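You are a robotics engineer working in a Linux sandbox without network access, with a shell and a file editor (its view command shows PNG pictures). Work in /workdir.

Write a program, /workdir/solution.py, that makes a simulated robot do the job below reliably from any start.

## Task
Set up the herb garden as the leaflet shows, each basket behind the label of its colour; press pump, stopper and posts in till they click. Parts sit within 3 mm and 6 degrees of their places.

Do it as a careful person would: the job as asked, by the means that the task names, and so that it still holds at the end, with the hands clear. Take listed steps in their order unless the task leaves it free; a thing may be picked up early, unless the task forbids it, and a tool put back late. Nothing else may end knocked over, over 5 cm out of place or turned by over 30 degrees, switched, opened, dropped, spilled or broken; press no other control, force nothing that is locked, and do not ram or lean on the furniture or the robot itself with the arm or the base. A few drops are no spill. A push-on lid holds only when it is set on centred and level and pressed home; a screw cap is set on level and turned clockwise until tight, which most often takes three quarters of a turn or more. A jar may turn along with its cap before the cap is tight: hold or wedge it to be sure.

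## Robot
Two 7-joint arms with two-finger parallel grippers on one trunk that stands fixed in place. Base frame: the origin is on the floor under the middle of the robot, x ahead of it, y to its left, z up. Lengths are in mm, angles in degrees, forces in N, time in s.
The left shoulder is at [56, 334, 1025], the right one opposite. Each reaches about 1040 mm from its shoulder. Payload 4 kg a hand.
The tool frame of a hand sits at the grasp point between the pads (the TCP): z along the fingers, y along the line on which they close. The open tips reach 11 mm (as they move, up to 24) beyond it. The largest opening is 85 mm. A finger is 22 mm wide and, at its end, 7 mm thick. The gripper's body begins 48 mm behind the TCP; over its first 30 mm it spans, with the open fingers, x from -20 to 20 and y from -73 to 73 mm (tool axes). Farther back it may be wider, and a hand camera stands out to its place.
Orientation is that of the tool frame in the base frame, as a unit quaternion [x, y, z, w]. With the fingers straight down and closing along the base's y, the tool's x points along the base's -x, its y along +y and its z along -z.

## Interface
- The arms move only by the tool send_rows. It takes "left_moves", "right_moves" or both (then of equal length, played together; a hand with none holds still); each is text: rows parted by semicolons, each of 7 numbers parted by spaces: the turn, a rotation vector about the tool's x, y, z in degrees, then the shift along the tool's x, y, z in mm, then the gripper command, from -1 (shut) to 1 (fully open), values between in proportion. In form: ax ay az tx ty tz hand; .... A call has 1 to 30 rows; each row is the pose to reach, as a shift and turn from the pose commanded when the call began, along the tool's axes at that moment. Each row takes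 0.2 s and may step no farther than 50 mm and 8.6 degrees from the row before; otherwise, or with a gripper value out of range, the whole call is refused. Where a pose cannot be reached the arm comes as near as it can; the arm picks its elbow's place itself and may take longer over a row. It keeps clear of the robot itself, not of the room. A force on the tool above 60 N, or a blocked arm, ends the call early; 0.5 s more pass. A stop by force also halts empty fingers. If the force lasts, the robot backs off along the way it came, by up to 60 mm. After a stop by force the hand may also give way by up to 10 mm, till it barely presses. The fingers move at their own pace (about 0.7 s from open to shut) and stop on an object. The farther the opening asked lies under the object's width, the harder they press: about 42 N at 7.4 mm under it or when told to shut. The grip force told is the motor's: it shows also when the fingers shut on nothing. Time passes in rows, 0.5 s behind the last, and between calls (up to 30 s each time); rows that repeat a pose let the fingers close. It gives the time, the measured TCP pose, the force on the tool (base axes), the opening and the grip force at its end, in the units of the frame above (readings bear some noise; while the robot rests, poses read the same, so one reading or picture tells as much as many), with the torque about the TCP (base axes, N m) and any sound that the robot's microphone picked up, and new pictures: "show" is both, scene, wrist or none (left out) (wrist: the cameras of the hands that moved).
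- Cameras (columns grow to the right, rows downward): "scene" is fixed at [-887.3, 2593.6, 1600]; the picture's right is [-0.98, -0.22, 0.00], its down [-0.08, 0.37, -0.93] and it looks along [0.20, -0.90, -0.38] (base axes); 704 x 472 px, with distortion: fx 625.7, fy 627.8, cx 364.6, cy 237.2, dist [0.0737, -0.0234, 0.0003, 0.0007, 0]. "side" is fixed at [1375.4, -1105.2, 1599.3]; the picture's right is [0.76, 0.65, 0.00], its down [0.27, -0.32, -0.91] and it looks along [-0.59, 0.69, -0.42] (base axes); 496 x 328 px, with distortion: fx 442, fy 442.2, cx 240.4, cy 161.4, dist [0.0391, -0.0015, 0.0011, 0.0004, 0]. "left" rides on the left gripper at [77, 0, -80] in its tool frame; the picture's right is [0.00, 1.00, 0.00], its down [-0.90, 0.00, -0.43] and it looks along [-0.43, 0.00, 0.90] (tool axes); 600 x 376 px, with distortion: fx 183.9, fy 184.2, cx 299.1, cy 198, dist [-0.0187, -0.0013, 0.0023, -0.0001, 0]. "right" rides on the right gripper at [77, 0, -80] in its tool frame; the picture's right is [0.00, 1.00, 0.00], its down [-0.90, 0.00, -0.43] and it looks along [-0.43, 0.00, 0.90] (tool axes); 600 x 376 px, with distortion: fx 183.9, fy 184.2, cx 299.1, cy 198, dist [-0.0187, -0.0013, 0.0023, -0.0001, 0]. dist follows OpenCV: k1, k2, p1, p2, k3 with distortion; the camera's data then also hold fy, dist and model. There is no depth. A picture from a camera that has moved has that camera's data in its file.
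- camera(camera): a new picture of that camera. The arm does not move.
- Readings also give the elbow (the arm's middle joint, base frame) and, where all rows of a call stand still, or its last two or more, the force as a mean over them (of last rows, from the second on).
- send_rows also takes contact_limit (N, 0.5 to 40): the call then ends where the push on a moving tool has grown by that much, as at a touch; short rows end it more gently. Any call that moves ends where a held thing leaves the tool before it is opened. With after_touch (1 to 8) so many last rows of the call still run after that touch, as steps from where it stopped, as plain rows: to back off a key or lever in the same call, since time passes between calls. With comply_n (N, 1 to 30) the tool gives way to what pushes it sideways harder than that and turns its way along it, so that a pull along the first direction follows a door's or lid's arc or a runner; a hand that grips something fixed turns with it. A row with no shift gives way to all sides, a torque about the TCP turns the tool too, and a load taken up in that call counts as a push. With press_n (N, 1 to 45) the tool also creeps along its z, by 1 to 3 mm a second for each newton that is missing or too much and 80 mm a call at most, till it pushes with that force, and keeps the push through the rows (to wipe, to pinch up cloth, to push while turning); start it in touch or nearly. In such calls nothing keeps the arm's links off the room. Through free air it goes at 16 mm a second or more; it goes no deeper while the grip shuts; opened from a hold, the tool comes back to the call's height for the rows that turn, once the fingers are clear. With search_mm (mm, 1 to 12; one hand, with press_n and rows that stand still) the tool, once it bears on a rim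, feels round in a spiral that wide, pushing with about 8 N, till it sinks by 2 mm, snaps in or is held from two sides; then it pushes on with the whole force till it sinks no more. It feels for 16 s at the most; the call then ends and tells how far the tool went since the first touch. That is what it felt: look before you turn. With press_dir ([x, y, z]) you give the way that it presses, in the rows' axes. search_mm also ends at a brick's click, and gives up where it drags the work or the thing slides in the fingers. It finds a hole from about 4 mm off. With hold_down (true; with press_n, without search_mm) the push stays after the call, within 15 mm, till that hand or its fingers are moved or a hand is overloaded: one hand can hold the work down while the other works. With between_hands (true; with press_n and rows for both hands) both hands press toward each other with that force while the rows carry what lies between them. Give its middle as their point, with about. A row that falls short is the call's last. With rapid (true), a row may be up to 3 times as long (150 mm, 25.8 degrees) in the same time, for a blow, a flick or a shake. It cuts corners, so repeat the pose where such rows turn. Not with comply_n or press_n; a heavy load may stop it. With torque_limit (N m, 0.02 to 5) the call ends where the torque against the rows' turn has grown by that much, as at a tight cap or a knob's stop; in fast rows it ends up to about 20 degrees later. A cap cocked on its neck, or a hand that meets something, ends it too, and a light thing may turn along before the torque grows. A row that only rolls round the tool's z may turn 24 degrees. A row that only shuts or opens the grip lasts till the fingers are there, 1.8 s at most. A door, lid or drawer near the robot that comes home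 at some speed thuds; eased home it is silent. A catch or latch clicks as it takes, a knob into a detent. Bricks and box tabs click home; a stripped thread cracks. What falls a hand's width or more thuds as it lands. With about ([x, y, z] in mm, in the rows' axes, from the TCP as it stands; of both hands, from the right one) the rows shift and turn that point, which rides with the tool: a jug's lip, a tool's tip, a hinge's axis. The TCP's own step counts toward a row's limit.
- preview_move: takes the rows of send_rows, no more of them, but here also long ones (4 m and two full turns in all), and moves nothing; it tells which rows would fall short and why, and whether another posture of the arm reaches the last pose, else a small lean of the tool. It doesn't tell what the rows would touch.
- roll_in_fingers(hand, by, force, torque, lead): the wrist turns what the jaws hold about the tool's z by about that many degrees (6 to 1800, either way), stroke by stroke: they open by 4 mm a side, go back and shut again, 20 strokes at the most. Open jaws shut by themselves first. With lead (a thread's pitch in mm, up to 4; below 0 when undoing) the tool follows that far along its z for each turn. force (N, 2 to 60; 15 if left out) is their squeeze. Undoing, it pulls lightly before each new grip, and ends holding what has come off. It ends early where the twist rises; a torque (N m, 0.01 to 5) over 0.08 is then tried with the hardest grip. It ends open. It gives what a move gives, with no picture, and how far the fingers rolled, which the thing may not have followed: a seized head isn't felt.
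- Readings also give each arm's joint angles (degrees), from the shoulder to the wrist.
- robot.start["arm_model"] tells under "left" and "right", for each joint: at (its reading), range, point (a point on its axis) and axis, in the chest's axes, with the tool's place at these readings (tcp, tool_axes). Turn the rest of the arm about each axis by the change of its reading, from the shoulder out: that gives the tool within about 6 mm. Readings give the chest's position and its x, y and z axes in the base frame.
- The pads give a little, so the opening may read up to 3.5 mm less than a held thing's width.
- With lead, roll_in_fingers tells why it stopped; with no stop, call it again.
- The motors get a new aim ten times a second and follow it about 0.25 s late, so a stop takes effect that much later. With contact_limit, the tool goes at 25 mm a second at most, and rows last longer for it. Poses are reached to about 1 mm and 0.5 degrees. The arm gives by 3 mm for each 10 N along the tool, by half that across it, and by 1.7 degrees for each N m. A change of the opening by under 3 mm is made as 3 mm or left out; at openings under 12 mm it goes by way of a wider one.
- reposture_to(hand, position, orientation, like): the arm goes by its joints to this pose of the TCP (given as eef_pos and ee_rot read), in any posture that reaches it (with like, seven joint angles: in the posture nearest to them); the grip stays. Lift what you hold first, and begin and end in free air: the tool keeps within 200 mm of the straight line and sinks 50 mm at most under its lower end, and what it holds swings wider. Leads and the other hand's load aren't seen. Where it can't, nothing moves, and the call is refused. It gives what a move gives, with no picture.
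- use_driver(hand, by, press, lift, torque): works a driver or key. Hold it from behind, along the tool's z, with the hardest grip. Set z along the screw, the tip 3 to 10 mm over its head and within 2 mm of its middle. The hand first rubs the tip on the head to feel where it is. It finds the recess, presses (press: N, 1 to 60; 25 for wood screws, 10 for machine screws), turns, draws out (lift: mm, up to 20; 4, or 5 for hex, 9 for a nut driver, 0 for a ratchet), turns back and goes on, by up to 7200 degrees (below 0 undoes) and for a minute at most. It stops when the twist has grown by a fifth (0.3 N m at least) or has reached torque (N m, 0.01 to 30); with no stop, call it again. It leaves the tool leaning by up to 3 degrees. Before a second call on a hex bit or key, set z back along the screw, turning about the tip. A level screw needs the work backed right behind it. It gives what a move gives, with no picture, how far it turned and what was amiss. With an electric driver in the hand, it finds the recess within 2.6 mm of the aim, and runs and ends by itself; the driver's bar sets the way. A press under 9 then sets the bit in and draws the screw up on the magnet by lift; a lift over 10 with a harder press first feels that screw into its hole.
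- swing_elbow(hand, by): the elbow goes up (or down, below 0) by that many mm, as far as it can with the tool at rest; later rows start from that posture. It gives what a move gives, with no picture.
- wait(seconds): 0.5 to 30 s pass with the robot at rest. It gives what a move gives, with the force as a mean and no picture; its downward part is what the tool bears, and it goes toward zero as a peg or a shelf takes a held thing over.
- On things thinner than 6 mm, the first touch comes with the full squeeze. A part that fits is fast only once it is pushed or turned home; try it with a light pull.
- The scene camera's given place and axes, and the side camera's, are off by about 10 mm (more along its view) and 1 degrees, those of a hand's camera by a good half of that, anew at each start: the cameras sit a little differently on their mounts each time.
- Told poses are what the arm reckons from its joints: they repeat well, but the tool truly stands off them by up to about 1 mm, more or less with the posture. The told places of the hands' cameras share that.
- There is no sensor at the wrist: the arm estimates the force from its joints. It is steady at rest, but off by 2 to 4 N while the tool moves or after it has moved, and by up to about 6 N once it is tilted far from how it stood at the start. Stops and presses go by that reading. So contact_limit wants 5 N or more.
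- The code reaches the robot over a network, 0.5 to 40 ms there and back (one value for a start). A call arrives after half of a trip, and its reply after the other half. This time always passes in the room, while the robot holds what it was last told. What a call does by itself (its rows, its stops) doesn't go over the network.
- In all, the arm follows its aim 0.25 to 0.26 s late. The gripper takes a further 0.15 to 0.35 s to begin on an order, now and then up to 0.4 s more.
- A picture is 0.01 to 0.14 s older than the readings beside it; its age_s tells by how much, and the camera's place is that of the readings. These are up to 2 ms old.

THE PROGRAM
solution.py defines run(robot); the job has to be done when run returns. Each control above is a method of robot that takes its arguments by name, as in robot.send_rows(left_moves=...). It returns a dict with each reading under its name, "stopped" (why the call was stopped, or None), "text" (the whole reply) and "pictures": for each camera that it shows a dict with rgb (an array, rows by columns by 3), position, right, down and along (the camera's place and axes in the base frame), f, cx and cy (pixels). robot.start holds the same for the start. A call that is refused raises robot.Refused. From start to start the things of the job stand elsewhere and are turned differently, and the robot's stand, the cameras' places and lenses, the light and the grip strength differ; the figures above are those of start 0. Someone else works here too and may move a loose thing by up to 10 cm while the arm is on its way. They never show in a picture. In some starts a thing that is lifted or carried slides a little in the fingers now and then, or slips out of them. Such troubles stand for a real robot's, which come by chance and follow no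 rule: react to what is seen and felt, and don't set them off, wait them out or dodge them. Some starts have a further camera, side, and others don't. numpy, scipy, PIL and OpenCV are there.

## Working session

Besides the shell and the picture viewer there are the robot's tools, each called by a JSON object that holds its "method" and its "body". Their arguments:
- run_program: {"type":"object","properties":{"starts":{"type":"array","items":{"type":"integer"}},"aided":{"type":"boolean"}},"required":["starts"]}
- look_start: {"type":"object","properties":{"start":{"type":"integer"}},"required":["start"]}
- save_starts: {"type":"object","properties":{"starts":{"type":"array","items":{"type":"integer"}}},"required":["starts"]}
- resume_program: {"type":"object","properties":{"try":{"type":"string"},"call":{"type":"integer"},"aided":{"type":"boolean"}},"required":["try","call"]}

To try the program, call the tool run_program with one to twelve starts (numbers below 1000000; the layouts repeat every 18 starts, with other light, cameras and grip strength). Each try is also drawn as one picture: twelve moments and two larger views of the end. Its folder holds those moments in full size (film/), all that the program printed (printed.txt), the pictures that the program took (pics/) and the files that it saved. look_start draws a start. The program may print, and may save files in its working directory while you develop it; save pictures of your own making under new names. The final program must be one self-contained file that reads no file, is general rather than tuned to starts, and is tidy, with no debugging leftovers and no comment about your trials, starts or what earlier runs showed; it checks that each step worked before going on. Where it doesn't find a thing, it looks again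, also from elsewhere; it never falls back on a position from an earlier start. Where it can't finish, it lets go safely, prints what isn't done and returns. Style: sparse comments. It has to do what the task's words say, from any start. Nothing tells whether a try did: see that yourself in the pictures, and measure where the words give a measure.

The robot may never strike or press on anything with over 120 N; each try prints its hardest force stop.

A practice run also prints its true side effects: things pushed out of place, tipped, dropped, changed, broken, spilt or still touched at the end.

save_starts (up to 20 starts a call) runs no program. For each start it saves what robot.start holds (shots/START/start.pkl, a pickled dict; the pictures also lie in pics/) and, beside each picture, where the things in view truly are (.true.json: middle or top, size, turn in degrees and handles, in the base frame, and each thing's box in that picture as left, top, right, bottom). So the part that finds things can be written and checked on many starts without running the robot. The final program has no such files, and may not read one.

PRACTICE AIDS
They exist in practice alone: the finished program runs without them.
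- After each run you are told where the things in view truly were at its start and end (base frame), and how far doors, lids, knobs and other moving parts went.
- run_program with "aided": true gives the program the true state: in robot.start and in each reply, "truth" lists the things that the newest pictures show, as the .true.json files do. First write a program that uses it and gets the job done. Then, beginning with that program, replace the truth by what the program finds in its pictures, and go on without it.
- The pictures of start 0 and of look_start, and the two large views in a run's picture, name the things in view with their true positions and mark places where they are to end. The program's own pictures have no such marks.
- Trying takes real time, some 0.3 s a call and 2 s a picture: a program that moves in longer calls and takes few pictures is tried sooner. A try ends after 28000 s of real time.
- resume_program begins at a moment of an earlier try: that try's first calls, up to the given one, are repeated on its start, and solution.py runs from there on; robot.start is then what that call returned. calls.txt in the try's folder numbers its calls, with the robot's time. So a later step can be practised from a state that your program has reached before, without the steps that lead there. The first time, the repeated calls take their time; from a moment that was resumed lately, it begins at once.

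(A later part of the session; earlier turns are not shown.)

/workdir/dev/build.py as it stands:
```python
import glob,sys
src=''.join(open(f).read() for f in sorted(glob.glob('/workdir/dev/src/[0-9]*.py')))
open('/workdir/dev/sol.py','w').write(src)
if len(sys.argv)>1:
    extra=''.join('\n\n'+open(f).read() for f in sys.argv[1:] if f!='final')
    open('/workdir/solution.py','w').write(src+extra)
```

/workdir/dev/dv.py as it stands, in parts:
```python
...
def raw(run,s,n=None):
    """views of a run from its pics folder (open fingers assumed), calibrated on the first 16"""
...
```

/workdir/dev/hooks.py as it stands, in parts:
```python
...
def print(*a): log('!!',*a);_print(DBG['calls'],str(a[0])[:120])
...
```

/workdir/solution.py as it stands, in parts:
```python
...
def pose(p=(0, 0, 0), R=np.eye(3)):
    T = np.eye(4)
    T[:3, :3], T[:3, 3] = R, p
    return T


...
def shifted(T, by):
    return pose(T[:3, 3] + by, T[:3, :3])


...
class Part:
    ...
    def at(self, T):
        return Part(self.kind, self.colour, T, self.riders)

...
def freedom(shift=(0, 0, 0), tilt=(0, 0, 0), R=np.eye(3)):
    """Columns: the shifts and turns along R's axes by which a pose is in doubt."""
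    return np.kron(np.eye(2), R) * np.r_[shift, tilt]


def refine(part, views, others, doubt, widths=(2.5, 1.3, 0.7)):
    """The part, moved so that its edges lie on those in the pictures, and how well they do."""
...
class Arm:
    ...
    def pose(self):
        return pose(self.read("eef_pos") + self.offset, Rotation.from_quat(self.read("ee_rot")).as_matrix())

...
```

{"method": "resume_program", "body": {"try": "051_start309", "call": 515, "aided": true}}

```text
start 309: the program ran to its end; ended at 681 s after 3 calls; force stops 0; side effects: hg bar is still touched; picture: runs/052_start309/film.png
truly, at the start (base frame, mm): grow deck middle [740.0, 315.0, 746.0], turned -90.0 degrees; basil basket middle [765.0, -225.0, 756.0], turned -90.0 degrees; peat plug middle [698.0, -132.0, 755.0], turned 96.0 degrees; clear dome middle [531.0, -14.0, 747.0], turned -55.0 degrees; thyme basket middle [765.0, -297.0, 756.0], turned -90.0 degrees; peat plug middle [845.0, -140.0, 743.0], turned -29.0 degrees; clear dome middle [595.0, -245.0, 747.0], turned -90.0 degrees; dill basket middle [783.0, -152.0, 756.0], turned -160.0 degrees; peat plug middle [682.0, -405.0, 743.0], turned -9.0 degrees; clear dome middle [598.0, -385.0, 747.0], turned -43.0 degrees; light bar middle [521.0, 254.0, 737.0], turned 94.0 degrees; water pump middle [631.0, 377.0, 745.0], turned -80.0 degrees; filler stopper middle [648.0, 281.0, 743.0], turned 117.0 degrees; lamp post middle [760.0, -363.0, 801.0], turned -90.0 degrees; lamp post middle [685.0, -363.0, 801.0], turned -90.0 degrees
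truly, at the end (base frame, mm): grow deck middle [762.0, 34.0, 804.0], turned -91.0 degrees; basil basket middle [750.0, 97.0, 789.0], turned -79.0 degrees; peat plug middle [750.0, 34.0, 792.0], turned 70.0 degrees; clear dome middle [751.0, 97.0, 819.0], turned -58.0 degrees; thyme basket middle [749.0, 34.0, 789.0], turned -28.0 degrees; peat plug middle [751.0, 97.0, 792.0], turned 2.0 degrees; clear dome middle [750.0, 35.0, 819.0], turned -88.0 degrees; dill basket middle [748.0, -31.0, 789.0], turned -168.0 degrees; peat plug middle [748.0, -32.0, 792.0], turned -50.0 degrees; clear dome middle [749.0, -33.0, 819.0], turned 12.0 degrees; light bar middle [754.0, 35.0, 940.0], turned 88.0 degrees; water pump middle [786.0, 33.0, 756.0], turned 89.0 degrees; filler stopper middle [790.0, -31.0, 807.0], turned 116.0 degrees; lamp post middle [765.0, 152.0, 848.0], turned -62.0 degrees; lamp post middle [761.0, -86.0, 848.0], turned -67.0 degrees; garden tank middle [763.0, 33.0, 764.0], turned -91.0 degrees
start [514.6 244.6 752.9] [ 24.  67. -28.  87.  64. -13.   8.] [ 416.  -182.2 1193. ] [('light', [519.0, 254.0, 737.0], 18), ('lamp ', [765.0, 152.0, 848.0], 0), ('lamp ', [761.0, -86.0, 848.0], 0)]
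20
5.100000000000023 None None
end [754.1  25.3 956.3] [ -0.  81. -91.  25.  41.  77.  67.] [ 473.9 -344.1 1100. ] [('light', [754.0, 35.0, 940.0], 1), ('lamp ', [765.0, 152.0, 848.0], 0), ('lamp ', [761.0, -86.0, 848.0], 0)]
```

```bash
cd /workdir; cp dev/final_v2.py solution.py
```

```text
(no output)
```

```bash
cd /workdir; cmp solution.py runs/051_start306/solution.py && cmp solution.py runs/050_start300/solution.py && echo "solution.py is the tested program"
cd dev; cat > t_309c.py <<'E'
from dv import *
V=raw(51,309,117)
B=Part('board',None,pose((670,35,720)));ims=[]
for tag,W in (('first survey',V[:16]),('after posts',V[92:94]),('survey after bar',V[101:117])):
    f=max((refine(B.at(shifted(B.T,d*X)),W,[],freedom((3,3,0.3),0.5*Z),(2,1,0.7)) for d in (0,5,10)),key=lambda f:f.score)
    print(tag,f.T[:3,3],'yaw %.2f'%np.degrees(np.arctan2(f.T[1,0],f.T[0,0])),'%.2f/%d'%(f.score,f.count))
E
timeout 250 python t_309c.py; grep -c . ../solution.py; grep -n -i "open(\|pickle\|truth\|/workdir\|trial\|debug" ../solution.py
```

```text
solution.py is the tested program
first survey [670.64  34.79 719.08] yaw 0.03 0.56/4481
after posts [670.36  34.42 719.71] yaw 0.05 0.50/448
survey after bar [683.61  36.16 719.05] yaw -1.51 0.67/4370
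1549
1251:        """Grips a soft thing by trial, no closer than it takes to feel it."""
```

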